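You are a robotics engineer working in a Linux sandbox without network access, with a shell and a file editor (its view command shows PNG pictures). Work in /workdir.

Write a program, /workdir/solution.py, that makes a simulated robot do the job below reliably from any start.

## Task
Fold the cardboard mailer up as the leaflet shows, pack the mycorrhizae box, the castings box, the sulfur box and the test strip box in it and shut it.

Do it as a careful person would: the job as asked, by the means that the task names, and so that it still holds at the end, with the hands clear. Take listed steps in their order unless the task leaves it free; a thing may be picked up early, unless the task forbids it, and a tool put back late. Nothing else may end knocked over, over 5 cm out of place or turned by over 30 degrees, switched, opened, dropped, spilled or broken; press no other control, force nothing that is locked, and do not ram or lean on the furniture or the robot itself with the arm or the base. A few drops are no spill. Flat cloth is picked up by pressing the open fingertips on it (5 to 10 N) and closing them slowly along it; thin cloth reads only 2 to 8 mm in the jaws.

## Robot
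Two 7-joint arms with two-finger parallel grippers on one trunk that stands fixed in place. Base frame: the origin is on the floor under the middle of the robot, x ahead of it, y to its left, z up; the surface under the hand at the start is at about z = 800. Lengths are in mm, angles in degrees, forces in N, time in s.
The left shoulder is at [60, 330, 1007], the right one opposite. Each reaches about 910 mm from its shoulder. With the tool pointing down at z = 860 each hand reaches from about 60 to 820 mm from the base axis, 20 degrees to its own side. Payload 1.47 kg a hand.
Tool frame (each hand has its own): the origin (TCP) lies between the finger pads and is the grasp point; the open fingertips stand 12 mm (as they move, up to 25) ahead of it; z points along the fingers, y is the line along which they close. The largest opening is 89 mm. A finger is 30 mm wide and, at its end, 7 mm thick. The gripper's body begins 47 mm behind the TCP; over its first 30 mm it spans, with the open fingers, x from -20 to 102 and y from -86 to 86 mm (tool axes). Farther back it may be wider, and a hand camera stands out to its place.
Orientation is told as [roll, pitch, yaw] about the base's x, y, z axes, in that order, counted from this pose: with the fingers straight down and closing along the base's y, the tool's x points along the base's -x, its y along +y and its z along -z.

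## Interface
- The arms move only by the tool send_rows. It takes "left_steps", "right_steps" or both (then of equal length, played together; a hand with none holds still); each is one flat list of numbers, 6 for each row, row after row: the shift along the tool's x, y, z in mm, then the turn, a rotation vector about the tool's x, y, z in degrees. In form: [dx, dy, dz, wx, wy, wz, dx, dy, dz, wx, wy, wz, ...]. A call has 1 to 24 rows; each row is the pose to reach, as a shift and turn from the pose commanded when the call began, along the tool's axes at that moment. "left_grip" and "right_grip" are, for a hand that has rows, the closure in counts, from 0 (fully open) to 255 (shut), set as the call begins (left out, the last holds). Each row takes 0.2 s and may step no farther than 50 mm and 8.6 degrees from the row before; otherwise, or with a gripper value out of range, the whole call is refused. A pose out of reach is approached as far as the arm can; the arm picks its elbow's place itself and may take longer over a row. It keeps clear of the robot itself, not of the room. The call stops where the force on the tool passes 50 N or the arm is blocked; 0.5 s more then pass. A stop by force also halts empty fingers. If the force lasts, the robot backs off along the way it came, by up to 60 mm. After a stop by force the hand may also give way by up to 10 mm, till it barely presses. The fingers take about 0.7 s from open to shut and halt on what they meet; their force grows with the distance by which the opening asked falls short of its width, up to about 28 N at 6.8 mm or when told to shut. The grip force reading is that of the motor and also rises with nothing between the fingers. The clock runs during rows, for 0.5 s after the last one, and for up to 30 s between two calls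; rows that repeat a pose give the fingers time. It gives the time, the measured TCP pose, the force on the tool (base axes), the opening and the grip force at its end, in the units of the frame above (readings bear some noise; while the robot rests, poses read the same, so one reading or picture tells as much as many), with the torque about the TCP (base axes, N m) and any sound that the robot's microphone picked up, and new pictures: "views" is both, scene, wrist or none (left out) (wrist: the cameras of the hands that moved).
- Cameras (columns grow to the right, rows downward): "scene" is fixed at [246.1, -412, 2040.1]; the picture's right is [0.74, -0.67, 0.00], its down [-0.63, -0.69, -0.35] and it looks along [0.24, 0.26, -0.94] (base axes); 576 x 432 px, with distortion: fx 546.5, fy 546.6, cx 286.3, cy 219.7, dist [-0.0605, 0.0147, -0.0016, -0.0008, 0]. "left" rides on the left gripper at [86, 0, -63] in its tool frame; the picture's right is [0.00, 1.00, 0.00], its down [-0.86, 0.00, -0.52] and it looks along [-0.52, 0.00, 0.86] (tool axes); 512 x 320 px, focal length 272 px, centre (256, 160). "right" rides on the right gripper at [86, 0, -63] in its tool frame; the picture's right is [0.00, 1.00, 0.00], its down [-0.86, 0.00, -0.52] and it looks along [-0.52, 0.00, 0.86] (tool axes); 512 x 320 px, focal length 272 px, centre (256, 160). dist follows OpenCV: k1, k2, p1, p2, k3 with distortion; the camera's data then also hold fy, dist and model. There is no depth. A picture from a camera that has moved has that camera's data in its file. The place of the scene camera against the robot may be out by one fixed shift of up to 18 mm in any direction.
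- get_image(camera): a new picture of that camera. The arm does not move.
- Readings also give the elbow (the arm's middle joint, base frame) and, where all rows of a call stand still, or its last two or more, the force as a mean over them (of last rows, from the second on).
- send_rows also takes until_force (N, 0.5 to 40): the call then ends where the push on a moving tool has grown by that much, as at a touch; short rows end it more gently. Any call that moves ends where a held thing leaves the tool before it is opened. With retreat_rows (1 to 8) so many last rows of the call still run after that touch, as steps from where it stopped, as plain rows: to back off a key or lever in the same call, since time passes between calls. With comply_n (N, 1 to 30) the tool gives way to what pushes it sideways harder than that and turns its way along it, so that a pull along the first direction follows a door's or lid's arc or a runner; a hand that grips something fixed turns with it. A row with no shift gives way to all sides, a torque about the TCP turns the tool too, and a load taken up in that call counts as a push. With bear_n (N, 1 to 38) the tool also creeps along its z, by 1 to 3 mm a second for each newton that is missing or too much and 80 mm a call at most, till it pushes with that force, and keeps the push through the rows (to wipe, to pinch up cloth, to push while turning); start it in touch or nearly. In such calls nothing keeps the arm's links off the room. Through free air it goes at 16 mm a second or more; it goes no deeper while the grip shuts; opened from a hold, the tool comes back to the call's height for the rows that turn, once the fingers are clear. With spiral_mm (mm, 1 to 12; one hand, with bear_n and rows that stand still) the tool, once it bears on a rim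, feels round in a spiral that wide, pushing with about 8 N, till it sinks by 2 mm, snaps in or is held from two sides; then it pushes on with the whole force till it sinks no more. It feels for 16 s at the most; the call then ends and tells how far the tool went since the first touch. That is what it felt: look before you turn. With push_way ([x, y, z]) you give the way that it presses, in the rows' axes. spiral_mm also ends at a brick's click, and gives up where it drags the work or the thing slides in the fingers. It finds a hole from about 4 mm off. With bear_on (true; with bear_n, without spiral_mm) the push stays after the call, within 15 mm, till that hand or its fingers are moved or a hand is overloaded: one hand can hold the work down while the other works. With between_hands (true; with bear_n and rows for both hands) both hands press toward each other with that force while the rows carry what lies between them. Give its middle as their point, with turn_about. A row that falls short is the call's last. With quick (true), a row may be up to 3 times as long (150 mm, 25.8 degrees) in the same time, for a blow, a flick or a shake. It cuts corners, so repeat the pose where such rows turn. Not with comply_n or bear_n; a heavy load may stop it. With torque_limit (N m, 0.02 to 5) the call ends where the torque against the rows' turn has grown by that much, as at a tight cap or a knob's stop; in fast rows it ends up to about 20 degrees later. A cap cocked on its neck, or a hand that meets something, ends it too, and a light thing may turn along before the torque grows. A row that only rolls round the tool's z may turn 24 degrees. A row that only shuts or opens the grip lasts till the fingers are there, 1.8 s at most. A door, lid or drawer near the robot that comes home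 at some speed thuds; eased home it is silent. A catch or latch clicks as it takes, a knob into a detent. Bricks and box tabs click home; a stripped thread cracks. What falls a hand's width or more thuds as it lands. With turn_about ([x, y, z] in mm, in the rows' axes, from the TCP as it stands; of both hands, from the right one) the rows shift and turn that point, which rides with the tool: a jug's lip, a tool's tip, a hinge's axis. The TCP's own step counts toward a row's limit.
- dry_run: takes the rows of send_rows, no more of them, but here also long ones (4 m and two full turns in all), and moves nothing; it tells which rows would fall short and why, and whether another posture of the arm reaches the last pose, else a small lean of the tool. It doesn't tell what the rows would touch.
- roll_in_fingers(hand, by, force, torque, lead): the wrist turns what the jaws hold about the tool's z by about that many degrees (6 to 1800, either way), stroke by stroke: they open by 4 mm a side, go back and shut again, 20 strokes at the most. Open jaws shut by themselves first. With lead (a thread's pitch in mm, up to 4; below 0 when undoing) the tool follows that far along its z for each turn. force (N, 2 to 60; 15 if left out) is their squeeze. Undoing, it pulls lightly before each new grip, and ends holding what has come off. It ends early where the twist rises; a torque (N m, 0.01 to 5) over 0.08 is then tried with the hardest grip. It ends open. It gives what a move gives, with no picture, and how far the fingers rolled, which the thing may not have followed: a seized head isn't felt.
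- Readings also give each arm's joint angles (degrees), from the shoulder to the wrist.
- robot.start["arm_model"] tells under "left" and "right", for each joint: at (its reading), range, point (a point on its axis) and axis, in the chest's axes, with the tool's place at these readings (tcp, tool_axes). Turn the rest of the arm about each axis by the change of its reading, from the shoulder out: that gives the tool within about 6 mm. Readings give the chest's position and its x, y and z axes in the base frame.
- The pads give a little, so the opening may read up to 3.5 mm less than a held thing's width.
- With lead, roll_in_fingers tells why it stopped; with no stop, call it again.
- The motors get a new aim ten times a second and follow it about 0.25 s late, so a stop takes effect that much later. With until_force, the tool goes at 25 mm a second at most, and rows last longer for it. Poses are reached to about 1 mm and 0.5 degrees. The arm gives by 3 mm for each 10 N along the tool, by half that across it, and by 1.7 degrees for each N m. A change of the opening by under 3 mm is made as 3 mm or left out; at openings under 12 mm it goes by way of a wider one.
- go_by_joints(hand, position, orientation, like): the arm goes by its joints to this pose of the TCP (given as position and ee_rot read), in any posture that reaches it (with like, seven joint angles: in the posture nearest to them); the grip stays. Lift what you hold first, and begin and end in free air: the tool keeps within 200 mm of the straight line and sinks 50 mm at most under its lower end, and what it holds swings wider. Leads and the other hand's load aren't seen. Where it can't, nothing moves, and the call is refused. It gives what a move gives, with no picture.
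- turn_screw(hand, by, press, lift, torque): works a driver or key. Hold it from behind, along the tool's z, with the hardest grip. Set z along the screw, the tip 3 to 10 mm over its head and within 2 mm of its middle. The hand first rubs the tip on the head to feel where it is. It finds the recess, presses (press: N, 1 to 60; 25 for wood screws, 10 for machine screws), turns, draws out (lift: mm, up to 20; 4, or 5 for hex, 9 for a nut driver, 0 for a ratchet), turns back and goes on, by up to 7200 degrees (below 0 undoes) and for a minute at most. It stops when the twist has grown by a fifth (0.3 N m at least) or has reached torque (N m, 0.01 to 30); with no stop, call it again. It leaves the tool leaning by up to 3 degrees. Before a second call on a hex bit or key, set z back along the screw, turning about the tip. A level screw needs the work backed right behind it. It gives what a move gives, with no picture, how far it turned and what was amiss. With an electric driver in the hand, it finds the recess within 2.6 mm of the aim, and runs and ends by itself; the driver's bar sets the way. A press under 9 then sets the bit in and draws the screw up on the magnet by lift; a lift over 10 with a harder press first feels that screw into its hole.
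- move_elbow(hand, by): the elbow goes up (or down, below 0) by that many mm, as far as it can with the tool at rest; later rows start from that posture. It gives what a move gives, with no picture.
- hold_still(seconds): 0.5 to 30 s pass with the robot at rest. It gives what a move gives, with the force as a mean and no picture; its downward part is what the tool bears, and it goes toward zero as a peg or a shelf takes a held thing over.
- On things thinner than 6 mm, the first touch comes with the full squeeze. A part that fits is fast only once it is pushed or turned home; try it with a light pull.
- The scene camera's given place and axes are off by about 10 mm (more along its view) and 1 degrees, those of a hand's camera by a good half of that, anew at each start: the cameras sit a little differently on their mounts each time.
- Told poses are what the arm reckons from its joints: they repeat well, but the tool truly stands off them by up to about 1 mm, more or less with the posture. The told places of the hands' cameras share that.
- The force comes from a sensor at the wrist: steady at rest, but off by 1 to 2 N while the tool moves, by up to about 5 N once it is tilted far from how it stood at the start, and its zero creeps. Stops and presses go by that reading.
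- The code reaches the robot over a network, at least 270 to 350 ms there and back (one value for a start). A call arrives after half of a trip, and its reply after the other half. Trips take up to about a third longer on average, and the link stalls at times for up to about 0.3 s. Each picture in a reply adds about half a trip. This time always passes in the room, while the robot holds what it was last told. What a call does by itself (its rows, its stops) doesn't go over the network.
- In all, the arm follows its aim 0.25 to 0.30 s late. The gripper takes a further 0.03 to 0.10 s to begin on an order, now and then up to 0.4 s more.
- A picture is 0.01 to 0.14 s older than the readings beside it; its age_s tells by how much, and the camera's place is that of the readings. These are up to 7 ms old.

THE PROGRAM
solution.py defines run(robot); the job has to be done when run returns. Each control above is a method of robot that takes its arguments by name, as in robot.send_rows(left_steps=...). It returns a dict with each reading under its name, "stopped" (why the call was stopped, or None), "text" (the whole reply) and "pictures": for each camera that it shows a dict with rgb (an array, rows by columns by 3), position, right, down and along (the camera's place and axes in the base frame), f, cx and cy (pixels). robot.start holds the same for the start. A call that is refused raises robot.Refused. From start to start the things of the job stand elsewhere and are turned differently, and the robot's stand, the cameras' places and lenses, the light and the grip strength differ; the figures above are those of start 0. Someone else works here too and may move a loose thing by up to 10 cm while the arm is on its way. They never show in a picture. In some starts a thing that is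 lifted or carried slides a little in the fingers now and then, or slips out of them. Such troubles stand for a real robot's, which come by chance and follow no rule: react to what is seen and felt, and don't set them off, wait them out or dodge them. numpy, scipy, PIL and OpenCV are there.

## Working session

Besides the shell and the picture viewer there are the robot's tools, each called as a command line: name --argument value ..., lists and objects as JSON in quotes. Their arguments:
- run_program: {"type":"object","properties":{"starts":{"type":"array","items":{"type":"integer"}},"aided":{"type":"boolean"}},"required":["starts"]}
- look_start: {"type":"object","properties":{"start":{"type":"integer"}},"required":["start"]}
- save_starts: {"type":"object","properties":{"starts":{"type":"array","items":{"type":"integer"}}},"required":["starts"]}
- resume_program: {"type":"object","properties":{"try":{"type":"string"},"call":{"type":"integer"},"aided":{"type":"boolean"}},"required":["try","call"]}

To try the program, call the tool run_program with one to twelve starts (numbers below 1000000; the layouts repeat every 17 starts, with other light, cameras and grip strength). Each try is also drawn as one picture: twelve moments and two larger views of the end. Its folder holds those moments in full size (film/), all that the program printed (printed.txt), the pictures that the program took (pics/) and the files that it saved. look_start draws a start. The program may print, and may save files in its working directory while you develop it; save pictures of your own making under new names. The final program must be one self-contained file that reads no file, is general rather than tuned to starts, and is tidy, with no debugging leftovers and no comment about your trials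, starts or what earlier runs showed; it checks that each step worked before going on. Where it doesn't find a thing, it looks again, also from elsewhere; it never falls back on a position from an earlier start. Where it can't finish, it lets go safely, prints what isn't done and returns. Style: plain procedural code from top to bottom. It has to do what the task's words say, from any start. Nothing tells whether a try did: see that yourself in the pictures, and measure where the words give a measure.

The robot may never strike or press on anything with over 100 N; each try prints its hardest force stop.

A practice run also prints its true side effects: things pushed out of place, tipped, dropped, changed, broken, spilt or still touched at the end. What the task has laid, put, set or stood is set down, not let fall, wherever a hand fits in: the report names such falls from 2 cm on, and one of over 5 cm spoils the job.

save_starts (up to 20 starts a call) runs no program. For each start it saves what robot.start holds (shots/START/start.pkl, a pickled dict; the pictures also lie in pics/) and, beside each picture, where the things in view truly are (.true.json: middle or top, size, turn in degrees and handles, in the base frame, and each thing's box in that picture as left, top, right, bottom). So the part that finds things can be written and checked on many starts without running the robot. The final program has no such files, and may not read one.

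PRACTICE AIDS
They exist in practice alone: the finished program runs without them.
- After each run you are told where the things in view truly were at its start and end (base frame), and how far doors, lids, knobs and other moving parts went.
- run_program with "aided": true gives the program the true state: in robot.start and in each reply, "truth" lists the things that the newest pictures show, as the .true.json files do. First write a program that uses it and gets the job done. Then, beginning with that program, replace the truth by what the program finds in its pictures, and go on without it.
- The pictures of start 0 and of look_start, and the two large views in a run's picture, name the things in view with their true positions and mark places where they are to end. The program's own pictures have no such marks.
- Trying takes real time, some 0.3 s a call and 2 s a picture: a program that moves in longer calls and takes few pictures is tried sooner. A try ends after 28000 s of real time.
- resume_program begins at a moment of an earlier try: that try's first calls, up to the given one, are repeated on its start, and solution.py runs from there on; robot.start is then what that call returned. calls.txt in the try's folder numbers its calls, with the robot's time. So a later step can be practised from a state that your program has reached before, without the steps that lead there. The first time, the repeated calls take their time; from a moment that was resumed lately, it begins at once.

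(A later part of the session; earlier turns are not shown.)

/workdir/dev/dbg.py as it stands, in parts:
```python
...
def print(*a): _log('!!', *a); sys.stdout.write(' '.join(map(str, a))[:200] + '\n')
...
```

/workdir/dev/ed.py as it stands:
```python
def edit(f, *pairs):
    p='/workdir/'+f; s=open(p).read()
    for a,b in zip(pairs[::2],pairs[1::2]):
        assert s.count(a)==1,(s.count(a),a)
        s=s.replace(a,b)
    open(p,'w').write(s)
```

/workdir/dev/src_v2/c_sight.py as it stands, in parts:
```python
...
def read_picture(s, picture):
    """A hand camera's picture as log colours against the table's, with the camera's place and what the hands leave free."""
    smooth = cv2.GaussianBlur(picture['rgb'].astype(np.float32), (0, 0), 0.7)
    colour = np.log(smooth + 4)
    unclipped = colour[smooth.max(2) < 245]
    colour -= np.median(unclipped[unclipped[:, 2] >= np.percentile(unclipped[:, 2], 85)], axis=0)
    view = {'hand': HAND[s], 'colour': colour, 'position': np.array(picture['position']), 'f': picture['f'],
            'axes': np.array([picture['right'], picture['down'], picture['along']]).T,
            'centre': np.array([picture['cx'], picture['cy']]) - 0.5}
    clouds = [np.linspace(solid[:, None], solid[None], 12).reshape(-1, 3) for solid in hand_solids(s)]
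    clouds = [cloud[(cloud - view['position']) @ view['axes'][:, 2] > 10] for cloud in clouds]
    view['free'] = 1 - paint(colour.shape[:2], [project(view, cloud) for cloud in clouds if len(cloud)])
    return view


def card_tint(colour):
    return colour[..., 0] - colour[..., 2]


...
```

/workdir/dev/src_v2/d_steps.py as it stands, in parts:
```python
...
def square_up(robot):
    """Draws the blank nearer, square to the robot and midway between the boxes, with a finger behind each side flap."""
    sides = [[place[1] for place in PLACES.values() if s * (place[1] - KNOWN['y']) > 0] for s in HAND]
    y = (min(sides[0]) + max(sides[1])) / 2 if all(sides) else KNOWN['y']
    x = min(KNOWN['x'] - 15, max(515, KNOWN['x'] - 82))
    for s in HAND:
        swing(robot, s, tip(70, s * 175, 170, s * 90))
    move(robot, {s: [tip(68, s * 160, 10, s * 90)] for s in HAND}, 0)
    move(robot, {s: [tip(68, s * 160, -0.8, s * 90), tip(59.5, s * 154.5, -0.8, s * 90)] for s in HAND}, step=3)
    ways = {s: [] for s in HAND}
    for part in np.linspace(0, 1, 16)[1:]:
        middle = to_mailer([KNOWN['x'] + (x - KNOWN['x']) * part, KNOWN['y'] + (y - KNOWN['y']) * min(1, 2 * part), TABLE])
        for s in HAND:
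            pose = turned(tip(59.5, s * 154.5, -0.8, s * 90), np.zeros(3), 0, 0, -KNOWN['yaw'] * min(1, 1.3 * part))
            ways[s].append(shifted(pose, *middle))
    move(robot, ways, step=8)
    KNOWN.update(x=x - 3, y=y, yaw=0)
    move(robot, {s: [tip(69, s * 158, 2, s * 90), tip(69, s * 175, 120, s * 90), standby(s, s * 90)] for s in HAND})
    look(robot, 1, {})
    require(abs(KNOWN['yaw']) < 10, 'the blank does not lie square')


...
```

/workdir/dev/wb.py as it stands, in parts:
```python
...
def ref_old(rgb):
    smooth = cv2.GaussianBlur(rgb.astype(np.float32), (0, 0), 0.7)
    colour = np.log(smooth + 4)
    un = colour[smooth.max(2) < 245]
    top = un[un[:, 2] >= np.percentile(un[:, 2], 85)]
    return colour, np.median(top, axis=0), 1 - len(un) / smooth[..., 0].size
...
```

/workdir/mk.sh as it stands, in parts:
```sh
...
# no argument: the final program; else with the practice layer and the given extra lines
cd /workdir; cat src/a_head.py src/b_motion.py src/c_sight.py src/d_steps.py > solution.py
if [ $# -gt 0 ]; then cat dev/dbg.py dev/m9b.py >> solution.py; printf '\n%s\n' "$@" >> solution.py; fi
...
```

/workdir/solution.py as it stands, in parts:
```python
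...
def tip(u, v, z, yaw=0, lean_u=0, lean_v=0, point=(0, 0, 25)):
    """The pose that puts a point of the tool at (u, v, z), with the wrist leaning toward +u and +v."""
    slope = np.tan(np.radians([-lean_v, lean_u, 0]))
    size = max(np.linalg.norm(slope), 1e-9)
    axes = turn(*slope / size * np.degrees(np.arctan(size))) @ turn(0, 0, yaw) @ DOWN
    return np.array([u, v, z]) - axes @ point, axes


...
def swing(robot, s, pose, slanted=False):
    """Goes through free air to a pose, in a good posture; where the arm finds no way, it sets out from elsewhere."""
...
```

View /workdir/v/wb.png

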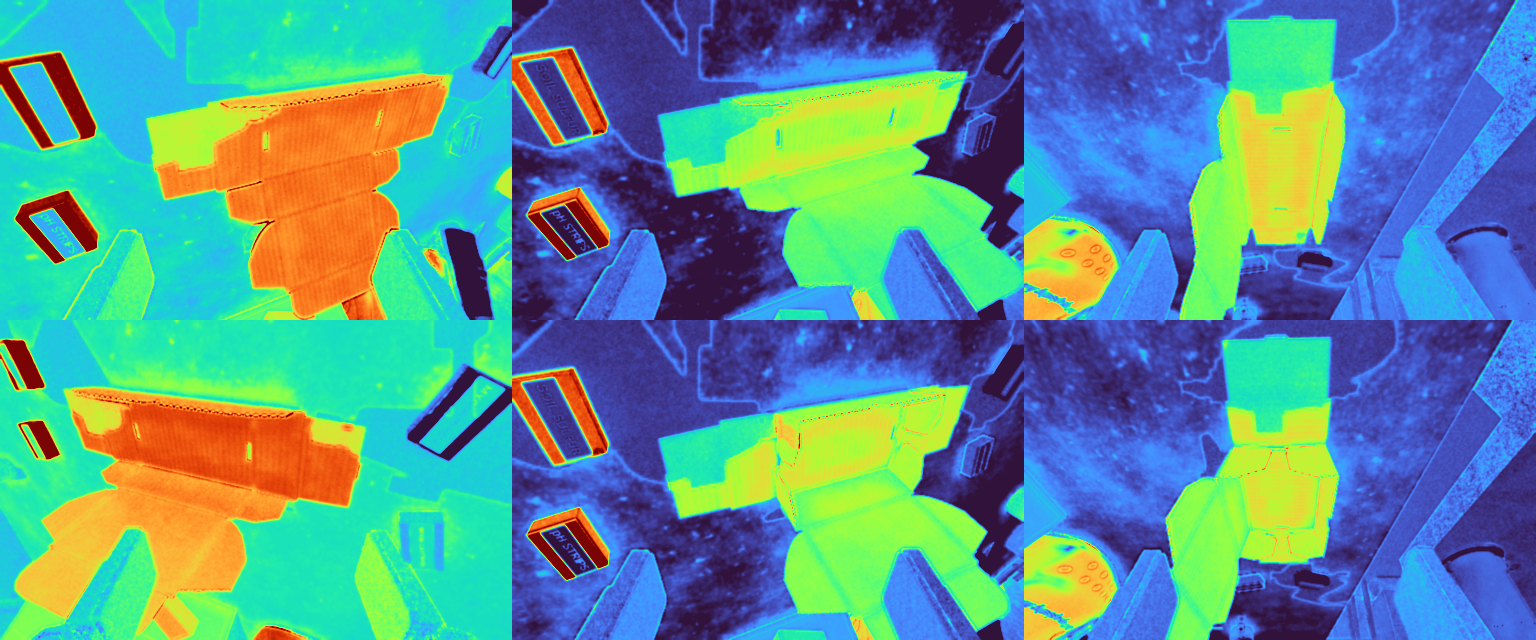

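```bash
cd /workdir && cat > dev/wb2.py <<'EOF'
import glob, os, sys, cv2, numpy as np
from PIL import Image
sys.path.insert(0, 'dev')
from wb import ref_old
def ref_new(rgb):
    smooth = cv2.GaussianBlur(rgb.astype(np.float32), (0, 0), 0.7)
    colour = np.log(smooth + 4)
    un = colour[(smooth.max(2) < 245) & (colour[..., 0] - colour[..., 2] < 0.4)]
    return np.median(un[un[:, 2] >= np.percentile(un[:, 2], 85)], axis=0)
worst = []
for r in sorted(glob.glob('runs/08[05]_start*') + glob.glob('runs/076_start*')):
    o = r[-3:]
    for h in ('left', 'right'):
        v = []
        for p in glob.glob(f'{r}/pics/*{h}.png'):
            rgb = np.array(Image.open(p).convert('RGB'))
            c, a, cl = ref_old(rgb); b = ref_new(rgb)
            v.append((b[0] - b[2], (b[0] - b[2]) - (a[0] - a[2]), b[1] - a[1], np.exp(b[1])))
            worst.append((abs(v[-1][1]), p))
        v = np.array(v)
        o += '  %s R/B %.2f..%.2f..%.2f dT %.2f dG %.2f..%.2f G>%.0f' % (h[0], v[:, 0].min(), np.median(v[:, 0]), v[:, 0].max(), np.abs(v[:, 1]).max(), v[:, 2].min(), v[:, 2].max(), v[:, 3].min())
    print(o)
worst.sort(reverse=True)
print([(round(float(a), 2), p[9:]) for a, p in worst[:8]], sum(a > 0.05 for a, p in worst), len(worst))
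tiles = []
for p in [worst[0][1], 'runs/085_start219/pics/102_right.png', 'runs/085_start219/pics/208_right.png']:
    rgb = np.array(Image.open(p).convert('RGB'))
    colour = ref_old(rgb)[0] - ref_new(rgb)
    t = colour[..., 0] - colour[..., 2]
    tiles.append(np.vstack([rgb[..., ::-1], cv2.applyColorMap(np.uint8(np.clip((t + 0.4) / 1.2, 0, 1) * 255), cv2.COLORMAP_TURBO)]))
cv2.imwrite('v/wb2.png', np.hstack(tiles))
EOF
python3 dev/wb2.py
```

```text
t18  l R/B 0.07..0.08..0.13 dT 0.01 dG 0.00..0.01 G>212  r R/B 0.11..0.16..0.22 dT 0.17 dG 0.00..0.14 G>211
t19  l R/B 0.00..0.01..0.02 dT 0.00 dG 0.00..0.01 G>221  r R/B -0.01..-0.00..0.00 dT 0.00 dG 0.00..0.01 G>201
t21  l R/B 0.09..0.10..0.16 dT 0.02 dG 0.00..0.03 G>182  r R/B 0.15..0.17..0.22 dT 0.02 dG 0.00..0.04 G>143
t23  l R/B 0.07..0.09..0.13 dT 0.01 dG 0.00..0.01 G>215  r R/B 0.09..0.09..0.19 dT 0.03 dG 0.00..0.02 G>224
t27  l R/B 0.07..0.08..0.16 dT 0.01 dG 0.00..0.02 G>218  r R/B 0.12..0.13..0.16 dT 0.01 dG 0.00..0.01 G>227
t30  l R/B 0.10..0.12..0.14 dT 0.01 dG 0.00..0.01 G>195  r R/B 0.14..0.16..0.21 dT 0.02 dG 0.00..0.01 G>207
t31  l R/B 0.04..0.05..0.05 dT 0.00 dG 0.00..0.01 G>210  r R/B 0.06..0.07..0.11 dT 0.00 dG 0.00..0.01 G>175
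t32  l R/B 0.16..0.17..0.19 dT 0.01 dG 0.00..0.02 G>184  r R/B 0.04..0.05..0.09 dT 0.01 dG 0.00..0.01 G>207
102  l R/B 0.02..0.03..0.04 dT 0.00 dG 0.00..0.01 G>197  r R/B -0.02..-0.01..-0.01 dT 0.00 dG 0.00..0.01 G>207
104  l R/B 0.04..0.05..0.07 dT 0.01 dG 0.00..0.02 G>207  r R/B 0.05..0.06..0.09 dT 0.01 dG 0.00..0.02 G>173
105  l R/B -0.01..-0.00..0.02 dT 0.02 dG 0.00..0.03 G>223  r R/B 0.06..0.07..0.11 dT 0.01 dG 0.00..0.01 G>219
107  l R/B 0.12..0.13..0.16 dT 0.01 dG 0.00..0.02 G>200  r R/B 0.11..0.12..0.20 dT 0.01 dG 0.00..0.03 G>186
109  l R/B 0.09..0.10..0.14 dT 0.02 dG 0.00..0.04 G>180  r R/B 0.18..0.20..0.23 dT 0.01 dG 0.00..0.06 G>161
110  l R/B 0.13..0.15..0.16 dT 0.01 dG 0.00..0.02 G>219  r R/B 0.12..0.13..0.15 dT 0.01 dG 0.00..0.01 G>174
111  l R/B 0.07..0.08..0.11 dT 0.01 dG 0.00..0.01 G>220  r R/B 0.06..0.06..0.08 dT 0.00 dG 0.00..0.03 G>217
113  l R/B 0.04..0.04..0.10 dT 0.00 dG 0.00..0.01 G>216  r R/B 0.04..0.04..0.07 dT 0.01 dG 0.00..0.03 G>220
114  l R/B 0.10..0.12..0.15 dT 0.03 dG 0.00..0.02 G>205  r R/B 0.07..0.08..0.09 dT 0.01 dG 0.00..0.03 G>207
118  l R/B 0.07..0.08..0.09 dT 0.00 dG 0.00..0.01 G>203  r R/B 0.07..0.07..0.09 dT 0.00 dG 0.00..0.01 G>210
205  l R/B 0.09..0.10..0.24 dT 0.39 dG 0.00..0.19 G>204  r R/B 0.06..0.07..0.08 dT 0.00 dG 0.00..0.01 G>217
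206  l R/B 0.06..0.08..0.08 dT 0.01 dG 0.00..0.01 G>209  r R/B 0.06..0.06..0.07 dT 0.01 dG 0.00..0.01 G>205
208  l R/B 0.00..0.01..0.01 dT 0.00 dG 0.00..0.01 G>207  r R/B -0.01..-0.00..0.01 dT 0.00 dG 0.00..0.02 G>177
209  l R/B 0.06..0.08..0.14 dT 0.02 dG 0.00..0.03 G>183  r R/B 0.12..0.14..0.20 dT 0.01 dG 0.00..0.02 G>175
210  l R/B 0.04..0.04..0.05 dT 0.00 dG 0.00..0.02 G>211  r R/B 0.01..0.01..0.03 dT 0.00 dG 0.00..0.01 G>205
212  l R/B 0.11..0.12..0.13 dT 0.00 dG 0.00..0.02 G>207  r R/B 0.14..0.14..0.15 dT 0.00 dG 0.00..0.01 G>186
214  l R/B 0.07..0.08..0.14 dT 0.06 dG 0.00..0.06 G>223  r R/B 0.07..0.09..0.10 dT 0.01 dG 0.00..0.01 G>217
215  l R/B 0.04..0.05..0.05 dT 0.00 dG 0.00..0.02 G>166  r R/B -0.01..-0.01..0.02 dT 0.00 dG 0.00..0.01 G>205
217  l R/B 0.01..0.02..0.02 dT 0.00 dG 0.00..0.01 G>225  r R/B 0.03..0.04..0.05 dT 0.00 dG 0.00..0.01 G>226
218  l R/B 0.16..0.17..0.19 dT 0.00 dG 0.00..0.01 G>214  r R/B 0.08..0.08..0.09 dT 0.01 dG 0.00..0.02 G>213
219  l R/B 0.00..0.01..0.02 dT 0.00 dG 0.00..0.01 G>189  r R/B 0.11..0.26..0.29 dT 0.21 dG 0.00..0.38 G>104
220  l R/B 0.14..0.17..0.22 dT 0.02 dG 0.00..0.03 G>197  r R/B 0.19..0.22..0.30 dT 0.03 dG 0.00..0.04 G>166
[(0.39, 'start205/pics/346_left.png'), (0.21, 'start219/pics/434_right.png'), (0.18, 'start219/pics/102_right.png'), (0.18, 'start219/pics/203_right.png'), (0.18, 'start219/pics/208_right.png'), (0.17, 'start18/pics/153_right.png'), (0.16, 'start219/pics/312_right.png'), (0.15, 'start219/pics/308_right.png')] 17 1194
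```

View /workdir/v/wb2.png

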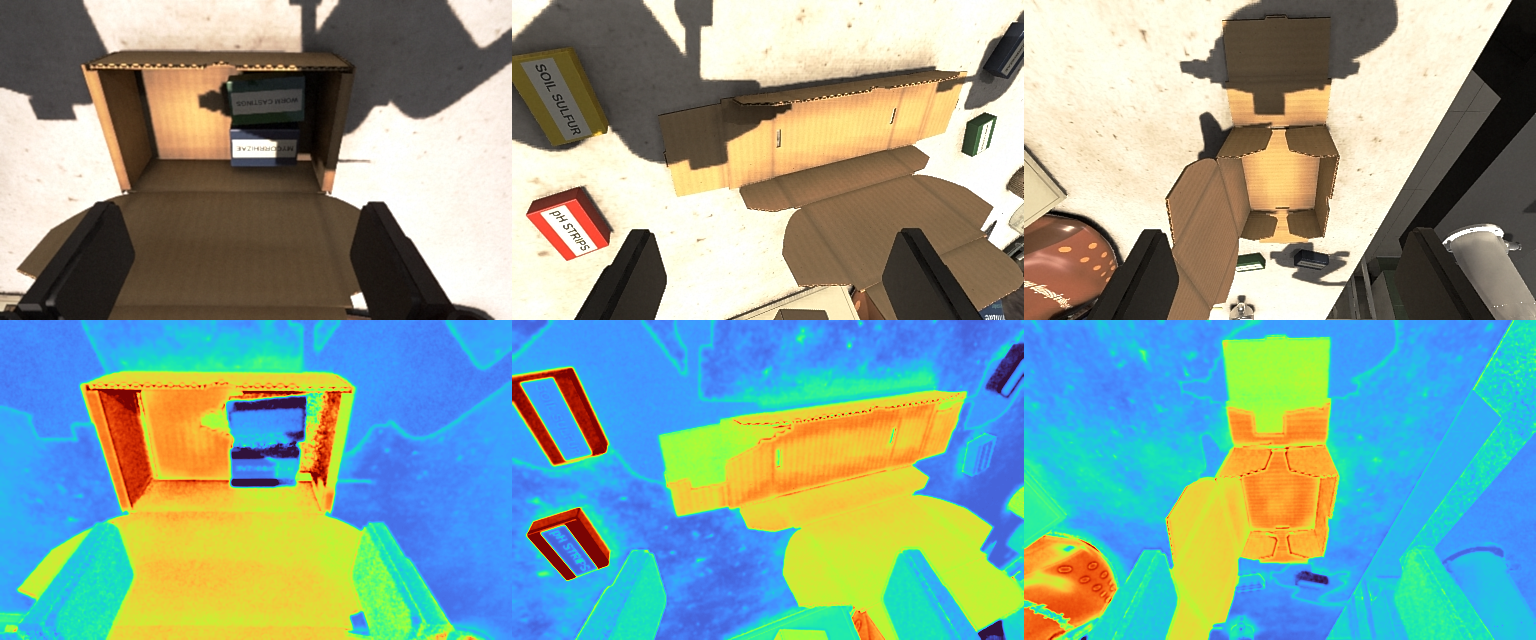

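```bash
cd /workdir && python3 - <<'EOF'
import sys; sys.path.insert(0, 'dev')
from ed import edit
edit('src/c_sight.py',
'''    unclipped = colour[smooth.max(2) < 245]
    colour -= np.median(unclipped[unclipped[:, 2] >= np.percentile(unclipped[:, 2], 85)], axis=0)
''',
'''    plain = colour[(smooth.max(2) < 245) & (card_tint(colour) < 0.4)]
    colour -= np.median(plain[plain[:, 2] >= np.percentile(plain[:, 2], 85)], axis=0)
''')
edit('src/d_steps.py',
'''        swing(robot, s, tip(70, s * 175, 170, s * 90))
''',
'''        swing(robot, s, tip(10, s * 175, 160, s * 90))
''')
EOF
./mk.sh && python3 dev/mock.py | tail -3 && diff dev/final_v3.py solution.py; cp solution.py dev/final_v4.py; head -12 dev/boxeval.py; head -12 dev/clear.py
```

```text
The mailer is folded, packed and shut.
calls 376 t 990 {'the hand finds nothing to press on': 10}
355,356c355,356
<     unclipped = colour[smooth.max(2) < 245]
<     colour -= np.median(unclipped[unclipped[:, 2] >= np.percentile(unclipped[:, 2], 85)], axis=0)
---
>     plain = colour[(smooth.max(2) < 245) & (card_tint(colour) < 0.4)]
>     colour -= np.median(plain[plain[:, 2] >= np.percentile(plain[:, 2], 85)], axis=0)
572c572
<         swing(robot, s, tip(70, s * 175, 170, s * 90))
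---
>         swing(robot, s, tip(10, s * 175, 160, s * 90))
"""Box finding against the truth, over the stored views."""
import os; os.environ['OMP_NUM_THREADS'] = '1'; os.environ['OPENBLAS_NUM_THREADS'] = '1'
exec(open('/workdir/dev/vt.py').read())
cv2.setNumThreads(1)
if len(sys.argv) > 1: exec(open(sys.argv[1]).read())
from multiprocessing import Pool
def one(run):
    out = []
    for r in views(run):
        who = [w for w in r['who'] if w in ('pick_box', 'seek_box', 'lies_inside', 'survey')]
        if not who or not r['box'] or who[-1] == 'survey': continue
        v = use(r)
"""Clearance of the right wrist from the spray bottle, and reach margins."""
import sys
s = open('/workdir/dev/reach.py').read().split("for place in eval")
exec(s[0])
near = {}
def note(h, p, R):
    m = margin(h, p, R); k = None
    if m < 25:
        k = who(); worst[k] = min(worst.get(k, (99,)), (round(m), h, place))
    if h == 'right':
        pts = [(p + R @ [0, 0, -d], 48) for d in range(60, 260, 20)] + [(p + R @ [x, y, -62], 18) for x, y in ((88, 0), (0, 70), (0, -70))]
        c = min(np.hypot(max(0, np.hypot(q[0] - bx, q[1] - (place[2] - 457)) - 35), max(0, q[2] - 1025)) - r for q, r in pts for bx in (620, 670, 720))
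```

run_program --starts '[219,314,306,307,309,310,313,315,316,318,319,321]'

```text
start 219: the program ran to its end; ended at 1028 s after 416 calls; force stops 0; side effects: none; picture: runs/086_start219/film.png
truly, at the start (base frame, mm): cardboard mailer middle [561.0, 49.0, 801.0], turned -91.0 degrees; mycorrhizae box middle [441.0, 304.0, 810.0], turned -21.0 degrees; cardboard mailer inside top [565.0, 49.0, 803.0], turned -91.0 degrees; castings box middle [570.0, 320.0, 810.0], turned 19.0 degrees; sulfur box middle [450.0, -217.0, 810.0], turned 7.0 degrees; test strip box middle [567.0, -246.0, 810.0], turned 9.0 degrees; cardboard mailer left front ear middle [485.0, 157.0, 801.0], turned to -0.0 degrees (shut 90.0, open 0.0); cardboard mailer left wall top middle [562.0, 194.0, 801.0], turned to -0.0 degrees (shut 90.0, open 0.0); cardboard mailer left outer wall middle [562.0, 164.0, 801.0], turned to -0.0 degrees (shut 90.0, open 0.0); cardboard mailer left inner wall middle [563.0, 223.0, 801.0], turned to -0.0 degrees (shut 90.0, open 0.0); cardboard mailer front wall middle [483.0, 50.0, 801.0], turned to 0.0 degrees (shut 90.0, open 0.0); cardboard mailer left back ear middle [639.0, 155.0, 801.0], turned to 0.0 degrees (shut 90.0, open 0.0); cardboard mailer right front ear middle [483.0, -58.0, 801.0], turned to -0.0 degrees (shut 90.0, open 0.0); cardboard mailer back wall middle [639.0, 48.0, 801.0], turned to -0.0 degrees (shut 90.0, open 0.0); cardboard mailer right outer wall middle [559.0, -66.0, 801.0], turned to -0.0 degrees (shut 90.0, open 0.0); cardboard mailer left lid wing middle [717.0, 143.0, 801.0], turned to 0.0 degrees (shut 90.0, open 0.0)
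truly, at the end (base frame, mm): mycorrhizae box middle [542.0, 82.0, 813.0], turned -85.0 degrees; cardboard mailer inside top [520.0, 47.0, 803.0], turned -84.0 degrees; castings box middle [496.0, 77.0, 813.0], turned -85.0 degrees; sulfur box middle [548.0, 16.0, 813.0], turned 98.0 degrees; test strip box middle [503.0, 12.0, 813.0], turned 96.0 degrees; cardboard mailer right wall top middle [525.0, -38.0, 854.0], turned to 93.1 degrees (shut 90.0, open 0.0); cardboard mailer left wall top middle [507.0, 132.0, 854.0], turned to 93.5 degrees (shut 90.0, open 0.0); cardboard mailer right outer wall middle [525.0, -41.0, 828.0], turned to 89.5 degrees (shut 90.0, open 0.0); cardboard mailer left outer wall middle [507.0, 135.0, 828.0], turned to 89.5 degrees (shut 90.0, open 0.0); cardboard mailer right lid wing middle [524.0, -30.0, 833.0], turned to 88.8 degrees (shut 90.0, open 0.0); cardboard mailer right inner wall middle [524.0, -34.0, 828.0], turned to 86.1 degrees (shut 90.0, open 0.0); cardboard mailer left lid wing middle [508.0, 124.0, 833.0], turned to 88.8 degrees (shut 90.0, open 0.0); cardboard mailer lid middle [516.0, 47.0, 852.0], turned to 91.4 degrees (shut 90.0, open 0.0); cardboard mailer front wall middle [464.0, 41.0, 828.0], turned to 89.2 degrees (shut 90.0, open 0.0); cardboard mailer tuck flap middle [467.0, 42.0, 827.0], turned to 88.1 degrees (shut 90.0, open 0.0); cardboard mailer back wall middle [566.0, 52.0, 828.0], turned to 91.2 degrees (shut 90.0, open 0.0)
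truly, parts that move: cardboard mailer left front ear turns from 90 (shut) to 0 (open) degrees: -0 at the start, -4.5 to 148.3 on the way, 89.4 at the end; cardboard mailer left wall top turns from 90 (shut) to 0 (open) degrees: -0 at the start, -0 to 97.7 on the way, 93.5 at the end; cardboard mailer left outer wall turns from 90 (shut) to 0 (open) degrees: -0 at the start, -0.1 to 90.5 on the way, 89.5 at the end; cardboard mailer left inner wall turns from 90 (shut) to 0 (open) degrees: -0 at the start, -0 to 107 on the way, 85.7 at the end; cardboard mailer front wall turns from 90 (shut) to 0 (open) degrees: 0 at the start, 0 to 136.8 on the way, 89.2 at the end; cardboard mailer left back ear turns from 90 (shut) to 0 (open) degrees: 0 at the start, -9.6 to 143.1 on the way, 89.4 at the end; cardboard mailer right front ear turns from 90 (shut) to 0 (open) degrees: -0 at the start, -4.5 to 151 on the way, 89.4 at the end; cardboard mailer back wall turns from 90 (shut) to 0 (open) degrees: -0 at the start, -0 to 100.1 on the way, 91.2 at the end
Could not pack the mycorrhizae box: the jaws shut on nothing
The mailer is folded, packed and shut.

start 314: the program ran to its end; ended at 995 s after 395 calls; force stops 0; side effects: none; picture: runs/086_start314/film.png
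truly, at the start (base frame, mm): cardboard mailer middle [564.0, 33.0, 801.0], turned -62.0 degrees; mycorrhizae box middle [482.0, 273.0, 810.0], turned 1.0 degrees; cardboard mailer inside top [568.0, 35.0, 803.0], turned -62.0 degrees; castings box middle [587.0, 264.0, 810.0], turned 9.0 degrees; sulfur box middle [445.0, -261.0, 810.0], turned 1.0 degrees; test strip box middle [565.0, -295.0, 810.0], turned 5.0 degrees; cardboard mailer left front ear middle [446.0, 92.0, 801.0], turned to -0.0 degrees (shut 90.0, open 0.0); cardboard mailer left inner wall middle [483.0, 187.0, 801.0], turned to -0.0 degrees (shut 90.0, open 0.0); cardboard mailer left wall top middle [496.0, 161.0, 801.0], turned to -0.0 degrees (shut 90.0, open 0.0); cardboard mailer left outer wall middle [510.0, 135.0, 801.0], turned to -0.0 degrees (shut 90.0, open 0.0); cardboard mailer front wall middle [496.0, -3.0, 801.0], turned to 0.0 degrees (shut 90.0, open 0.0); cardboard mailer right front ear middle [547.0, -97.0, 801.0], turned to -0.0 degrees (shut 90.0, open 0.0); cardboard mailer left back ear middle [582.0, 164.0, 801.0], turned to 0.0 degrees (shut 90.0, open 0.0); cardboard mailer back wall middle [633.0, 70.0, 801.0], turned to -0.0 degrees (shut 90.0, open 0.0); cardboard mailer right outer wall middle [618.0, -68.0, 801.0], turned to -0.0 degrees (shut 90.0, open 0.0); cardboard mailer right wall top middle [632.0, -94.0, 801.0], turned to -0.0 degrees (shut 90.0, open 0.0)
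truly, at the end (base frame, mm): mycorrhizae box middle [541.0, 48.0, 813.0], turned -84.0 degrees; cardboard mailer inside top [520.0, 15.0, 803.0], turned -85.0 degrees; castings box middle [496.0, 46.0, 813.0], turned 96.0 degrees; sulfur box middle [547.0, -17.0, 813.0], turned 95.0 degrees; test strip box middle [502.0, -20.0, 813.0], turned 94.0 degrees; cardboard mailer right wall top middle [524.0, -70.0, 854.0], turned to 92.8 degrees (shut 90.0, open 0.0); cardboard mailer left wall top middle [508.0, 100.0, 854.0], turned to 93.6 degrees (shut 90.0, open 0.0); cardboard mailer right outer wall middle [525.0, -73.0, 828.0], turned to 89.5 degrees (shut 90.0, open 0.0); cardboard mailer left outer wall middle [508.0, 103.0, 828.0], turned to 89.5 degrees (shut 90.0, open 0.0); cardboard mailer right lid wing middle [524.0, -62.0, 833.0], turned to 88.8 degrees (shut 90.0, open 0.0); cardboard mailer right inner wall middle [524.0, -66.0, 828.0], turned to 86.4 degrees (shut 90.0, open 0.0); cardboard mailer left lid wing middle [510.0, 92.0, 833.0], turned to 88.8 degrees (shut 90.0, open 0.0); cardboard mailer left inner wall middle [509.0, 96.0, 828.0], turned to 85.7 degrees (shut 90.0, open 0.0); cardboard mailer lid middle [517.0, 15.0, 852.0], turned to 91.4 degrees (shut 90.0, open 0.0); cardboard mailer front wall middle [465.0, 10.0, 828.0], turned to 89.2 degrees (shut 90.0, open 0.0); cardboard mailer tuck flap middle [468.0, 10.0, 827.0], turned to 88.1 degrees (shut 90.0, open 0.0)
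truly, parts that move: cardboard mailer left front ear turns from 90 (shut) to 0 (open) degrees: -0 at the start, -3.7 to 147.9 on the way, 89.4 at the end; cardboard mailer left inner wall turns from 90 (shut) to 0 (open) degrees: -0 at the start, -0 to 102.6 on the way, 85.7 at the end; cardboard mailer left wall top turns from 90 (shut) to 0 (open) degrees: -0 at the start, -0 to 95.8 on the way, 93.6 at the end; cardboard mailer left outer wall turns from 90 (shut) to 0 (open) degrees: -0 at the start, -0.1 to 90.5 on the way, 89.5 at the end; cardboard mailer front wall turns from 90 (shut) to 0 (open) degrees: 0 at the start, 0 to 136.4 on the way, 89.2 at the end; cardboard mailer right front ear turns from 90 (shut) to 0 (open) degrees: -0 at the start, -3.7 to 147.6 on the way, 89.4 at the end; cardboard mailer left back ear turns from 90 (shut) to 0 (open) degrees: 0 at the start, -10 to 142.1 on the way, 89.4 at the end; cardboard mailer back wall turns from 90 (shut) to 0 (open) degrees: -0 at the start, -0 to 99.4 on the way, 91.3 at the end
The mailer is folded, packed and shut.

start 306: the program ran to its end; ended at 1020 s after 433 calls; force stops 0; side effects: none; picture: runs/086_start306/film.png
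truly, at the start (base frame, mm): cardboard mailer middle [520.0, 11.0, 801.0], turned -109.0 degrees; mycorrhizae box middle [391.0, 261.0, 810.0], turned 11.0 degrees; cardboard mailer inside top [524.0, 9.0, 803.0], turned -109.0 degrees; castings box middle [515.0, 240.0, 810.0], turned 17.0 degrees; sulfur box middle [397.0, -297.0, 810.0], turned -13.0 degrees; test strip box middle [527.0, -312.0, 810.0], turned -25.0 degrees; cardboard mailer right inner wall middle [462.0, -153.0, 801.0], turned to -0.0 degrees (shut 90.0, open 0.0); cardboard mailer right wall top middle [472.0, -126.0, 801.0], turned to -0.0 degrees (shut 90.0, open 0.0); cardboard mailer right outer wall middle [482.0, -98.0, 801.0], turned to -0.0 degrees (shut 90.0, open 0.0); cardboard mailer right front ear middle [412.0, -65.0, 801.0], turned to -0.0 degrees (shut 90.0, open 0.0); cardboard mailer right back ear middle [557.0, -116.0, 801.0], turned to 0.0 degrees (shut 90.0, open 0.0); cardboard mailer left front ear middle [483.0, 137.0, 801.0], turned to -0.0 degrees (shut 90.0, open 0.0); cardboard mailer front wall middle [446.0, 36.0, 801.0], turned to 0.0 degrees (shut 90.0, open 0.0); cardboard mailer left outer wall middle [558.0, 119.0, 801.0], turned to -0.0 degrees (shut 90.0, open 0.0); cardboard mailer left wall top middle [568.0, 147.0, 801.0], turned to -0.0 degrees (shut 90.0, open 0.0); cardboard mailer left inner wall middle [577.0, 175.0, 801.0], turned to -0.0 degrees (shut 90.0, open 0.0)
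truly, at the end (base frame, mm): cardboard mailer inside top [489.0, -23.0, 803.0], turned -97.0 degrees; cardboard mailer right wall top middle [475.0, -107.0, 854.0], turned to 93.6 degrees (shut 90.0, open 0.0); cardboard mailer left wall top middle [496.0, 62.0, 854.0], turned to 93.5 degrees (shut 90.0, open 0.0); cardboard mailer right outer wall middle [475.0, -110.0, 828.0], turned to 89.5 degrees (shut 90.0, open 0.0); cardboard mailer left outer wall middle [496.0, 65.0, 828.0], turned to 89.5 degrees (shut 90.0, open 0.0); cardboard mailer right lid wing middle [477.0, -99.0, 833.0], turned to 88.8 degrees (shut 90.0, open 0.0); cardboard mailer left lid wing middle [495.0, 54.0, 833.0], turned to 88.8 degrees (shut 90.0, open 0.0); cardboard mailer right inner wall middle [476.0, -103.0, 828.0], turned to 85.6 degrees (shut 90.0, open 0.0); cardboard mailer left inner wall middle [495.0, 58.0, 828.0], turned to 85.7 degrees (shut 90.0, open 0.0); cardboard mailer lid middle [486.0, -22.0, 852.0], turned to 91.0 degrees (shut 90.0, open 0.0); cardboard mailer front wall middle [434.0, -16.0, 828.0], turned to 89.2 degrees (shut 90.0, open 0.0); cardboard mailer tuck flap middle [437.0, -17.0, 827.0], turned to 88.5 degrees (shut 90.0, open 0.0); cardboard mailer back wall middle [536.0, -29.0, 828.0], turned to 91.3 degrees (shut 90.0, open 0.0); small spray bottle middle [620.0, -485.0, 912.0], turned 110.0 degrees; mycorrhizae pouch middle [809.0, 378.0, 854.0], turned -121.0 degrees; pouch top middle [869.0, 342.0, 927.0]
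truly, parts that move: cardboard mailer right inner wall turns from 90 (shut) to 0 (open) degrees: -0 at the start, -0 to 103.4 on the way, 85.6 at the end; cardboard mailer right wall top turns from 90 (shut) to 0 (open) degrees: -0 at the start, -0.2 to 98.1 on the way, 93.6 at the end; cardboard mailer right outer wall turns from 90 (shut) to 0 (open) degrees: -0 at the start, -0.1 to 90.5 on the way, 89.5 at the end; cardboard mailer right front ear turns from 90 (shut) to 0 (open) degrees: -0 at the start, -4.8 to 149.8 on the way, 89.4 at the end; cardboard mailer right back ear turns from 90 (shut) to 0 (open) degrees: 0 at the start, -9.3 to 144.1 on the way, 89.4 at the end; cardboard mailer left front ear turns from 90 (shut) to 0 (open) degrees: -0 at the start, -4.8 to 148.7 on the way, 89.4 at the end; cardboard mailer front wall turns from 90 (shut) to 0 (open) degrees: 0 at the start, 0 to 136.9 on the way, 89.2 at the end; cardboard mailer left outer wall turns from 90 (shut) to 0 (open) degrees: -0 at the start, -0.3 to 90.5 on the way, 89.5 at the end
Could not raise the left wall: a side wall does not rise
The mailer is folded, packed and shut.

start 307: the program ran to its end; ended at 1157 s after 508 calls; force stops 1, the hardest at 54 N; side effects: none; picture: runs/086_start307/film.png
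truly, at the start (base frame, mm): cardboard mailer middle [483.0, 23.0, 801.0], turned -92.0 degrees; mycorrhizae box middle [392.0, 236.0, 810.0], turned -5.0 degrees; cardboard mailer inside top [487.0, 23.0, 803.0], turned -92.0 degrees; castings box middle [505.0, 274.0, 810.0], turned -9.0 degrees; sulfur box middle [423.0, -293.0, 810.0], turned 5.0 degrees; test strip box middle [541.0, -293.0, 810.0], turned -26.0 degrees; cardboard mailer left front ear middle [410.0, 133.0, 801.0], turned to -0.0 degrees (shut 90.0, open 0.0); cardboard mailer front wall middle [405.0, 26.0, 801.0], turned to 0.0 degrees (shut 90.0, open 0.0); cardboard mailer left outer wall middle [487.0, 138.0, 801.0], turned to -0.0 degrees (shut 90.0, open 0.0); cardboard mailer left wall top middle [488.0, 168.0, 801.0], turned to -0.0 degrees (shut 90.0, open 0.0); cardboard mailer left inner wall middle [490.0, 197.0, 801.0], turned to -0.0 degrees (shut 90.0, open 0.0); cardboard mailer right front ear middle [402.0, -81.0, 801.0], turned to -0.0 degrees (shut 90.0, open 0.0); cardboard mailer right inner wall middle [476.0, -151.0, 801.0], turned to -0.0 degrees (shut 90.0, open 0.0); cardboard mailer right wall top middle [477.0, -122.0, 801.0], turned to -0.0 degrees (shut 90.0, open 0.0); cardboard mailer right outer wall middle [478.0, -92.0, 801.0], turned to -0.0 degrees (shut 90.0, open 0.0); cardboard mailer left back ear middle [564.0, 127.0, 801.0], turned to 0.0 degrees (shut 90.0, open 0.0)
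truly, at the end (base frame, mm): cardboard mailer inside top [475.0, -26.0, 803.0], turned -87.0 degrees; cardboard mailer right wall top middle [476.0, -112.0, 854.0], turned to 93.6 degrees (shut 90.0, open 0.0); cardboard mailer left wall top middle [466.0, 58.0, 854.0], turned to 93.7 degrees (shut 90.0, open 0.0); cardboard mailer right outer wall middle [476.0, -115.0, 828.0], turned to 89.5 degrees (shut 90.0, open 0.0); cardboard mailer left outer wall middle [466.0, 62.0, 828.0], turned to 89.5 degrees (shut 90.0, open 0.0); cardboard mailer left lid wing middle [467.0, 51.0, 833.0], turned to 88.8 degrees (shut 90.0, open 0.0); cardboard mailer right lid wing middle [476.0, -104.0, 833.0], turned to 88.8 degrees (shut 90.0, open 0.0); cardboard mailer right inner wall middle [476.0, -108.0, 828.0], turned to 85.6 degrees (shut 90.0, open 0.0); cardboard mailer left inner wall middle [466.0, 55.0, 828.0], turned to 85.5 degrees (shut 90.0, open 0.0); cardboard mailer lid middle [471.0, -27.0, 853.0], turned to 90.8 degrees (shut 90.0, open 0.0); cardboard mailer front wall middle [419.0, -30.0, 828.0], turned to 89.1 degrees (shut 90.0, open 0.0); cardboard mailer tuck flap middle [422.0, -29.0, 828.0], turned to 88.7 degrees (shut 90.0, open 0.0); cardboard mailer back wall middle [522.0, -24.0, 828.0], turned to 91.4 degrees (shut 90.0, open 0.0); small spray bottle middle [620.0, -485.0, 912.0], turned 110.0 degrees; potting scoop middle [570.0, 552.0, 821.0], turned -94.0 degrees
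truly, parts that move: cardboard mailer left front ear turns from 90 (shut) to 0 (open) degrees: -0 at the start, -1.8 to 149.9 on the way, 89.4 at the end; cardboard mailer front wall turns from 90 (shut) to 0 (open) degrees: 0 at the start, 0 to 135.3 on the way, 89.1 at the end; cardboard mailer left outer wall turns from 90 (shut) to 0 (open) degrees: -0 at the start, -0.2 to 90.5 on the way, 89.5 at the end; cardboard mailer left wall top turns from 90 (shut) to 0 (open) degrees: -0 at the start, -1 to 98.9 on the way, 93.7 at the end; cardboard mailer left inner wall turns from 90 (shut) to 0 (open) degrees: -0 at the start, -0 to 109.8 on the way, 85.5 at the end; cardboard mailer right front ear turns from 90 (shut) to 0 (open) degrees: -0 at the start, -1.8 to 151.8 on the way, 89.4 at the end; cardboard mailer right inner wall turns from 90 (shut) to 0 (open) degrees: -0 at the start, -0 to 110.6 on the way, 85.6 at the end; cardboard mailer right wall top turns from 90 (shut) to 0 (open) degrees: -0 at the start, -0.2 to 98.1 on the way, 93.6 at the end
Could not raise the left wall: a side wall does not rise
Could not raise the left wall: a move was stopped: stopped in row 3 (left hand): the force on the tool passed its limit at 54 N (the readings are from after the stop); the commanded pose is now the measured one
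Could not pack the castings box: it has slipped out of the jaws
Could not shut the lid: the lid catches on something
The mailer is folded, packed and shut.

start 309: the program ran to its end; ended at 1043 s after 422 calls; force stops 0; side effects: none; picture: runs/086_start309/film.png
truly, at the start (base frame, mm): cardboard mailer middle [533.0, -82.0, 801.0], turned -91.0 degrees; mycorrhizae box middle [451.0, 168.0, 810.0], turned 1.0 degrees; cardboard mailer inside top [537.0, -82.0, 803.0], turned -91.0 degrees; castings box middle [590.0, 168.0, 810.0], turned 16.0 degrees; sulfur box middle [453.0, -384.0, 810.0], turned -11.0 degrees; test strip box middle [584.0, -386.0, 810.0], turned 0.0 degrees; cardboard mailer left front ear middle [458.0, 26.0, 801.0], turned to -0.0 degrees (shut 90.0, open 0.0); cardboard mailer right inner wall middle [530.0, -256.0, 801.0], turned to -0.0 degrees (shut 90.0, open 0.0); cardboard mailer right wall top middle [530.0, -227.0, 801.0], turned to -0.0 degrees (shut 90.0, open 0.0); cardboard mailer left inner wall middle [535.0, 92.0, 801.0], turned to -0.0 degrees (shut 90.0, open 0.0); cardboard mailer left wall top middle [535.0, 63.0, 801.0], turned to -0.0 degrees (shut 90.0, open 0.0); cardboard mailer left outer wall middle [534.0, 33.0, 801.0], turned to -0.0 degrees (shut 90.0, open 0.0); cardboard mailer right front ear middle [454.0, -188.0, 801.0], turned to -0.0 degrees (shut 90.0, open 0.0); cardboard mailer right outer wall middle [531.0, -197.0, 801.0], turned to -0.0 degrees (shut 90.0, open 0.0); cardboard mailer front wall middle [455.0, -81.0, 801.0], turned to 0.0 degrees (shut 90.0, open 0.0); small spray bottle middle [670.0, -585.0, 912.0], turned 110.0 degrees
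truly, at the end (base frame, mm): cardboard mailer inside top [518.0, -97.0, 803.0], turned -86.0 degrees; cardboard mailer left wall top middle [507.0, -12.0, 854.0], turned to 92.6 degrees (shut 90.0, open 0.0); cardboard mailer right wall top middle [520.0, -182.0, 854.0], turned to 93.4 degrees (shut 90.0, open 0.0); cardboard mailer left outer wall middle [507.0, -9.0, 828.0], turned to 89.5 degrees (shut 90.0, open 0.0); cardboard mailer right outer wall middle [520.0, -185.0, 828.0], turned to 89.5 degrees (shut 90.0, open 0.0); cardboard mailer left lid wing middle [509.0, -20.0, 833.0], turned to 88.8 degrees (shut 90.0, open 0.0); cardboard mailer left inner wall middle [508.0, -16.0, 828.0], turned to 86.6 degrees (shut 90.0, open 0.0); cardboard mailer right lid wing middle [520.0, -174.0, 833.0], turned to 88.8 degrees (shut 90.0, open 0.0); cardboard mailer right inner wall middle [519.0, -178.0, 828.0], turned to 85.8 degrees (shut 90.0, open 0.0); cardboard mailer lid middle [514.0, -97.0, 852.0], turned to 91.2 degrees (shut 90.0, open 0.0); cardboard mailer front wall middle [462.0, -101.0, 828.0], turned to 89.2 degrees (shut 90.0, open 0.0); cardboard mailer tuck flap middle [465.0, -100.0, 827.0], turned to 88.3 degrees (shut 90.0, open 0.0); cardboard mailer back wall middle [564.0, -93.0, 828.0], turned to 91.2 degrees (shut 90.0, open 0.0); small spray bottle middle [670.0, -585.0, 912.0], turned 110.0 degrees; potting scoop middle [607.0, 431.0, 821.0], turned -83.0 degrees; ball of twine middle [719.0, 401.0, 835.0], turned -89.0 degrees
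truly, parts that move: cardboard mailer left front ear turns from 90 (shut) to 0 (open) degrees: -0 at the start, -4.6 to 147.9 on the way, 89.4 at the end; cardboard mailer right inner wall turns from 90 (shut) to 0 (open) degrees: -0 at the start, -0 to 107.4 on the way, 85.8 at the end; cardboard mailer right wall top turns from 90 (shut) to 0 (open) degrees: -0 at the start, -0.2 to 98.2 on the way, 93.4 at the end; cardboard mailer left inner wall turns from 90 (shut) to 0 (open) degrees: -0 at the start, -0 to 109 on the way, 86.6 at the end; cardboard mailer left wall top turns from 90 (shut) to 0 (open) degrees: -0 at the start, -0 to 97.3 on the way, 92.6 at the end; cardboard mailer left outer wall turns from 90 (shut) to 0 (open) degrees: -0 at the start, -0.1 to 90.5 on the way, 89.5 at the end; cardboard mailer right front ear turns from 90 (shut) to 0 (open) degrees: -0 at the start, -4.6 to 151.6 on the way, 89.4 at the end; cardboard mailer right outer wall turns from 90 (shut) to 0 (open) degrees: -0 at the start, -0.1 to 91.5 on the way, 89.5 at the end
Could not pack the castings box: the fingers come down on something
The mailer is folded, packed and shut.

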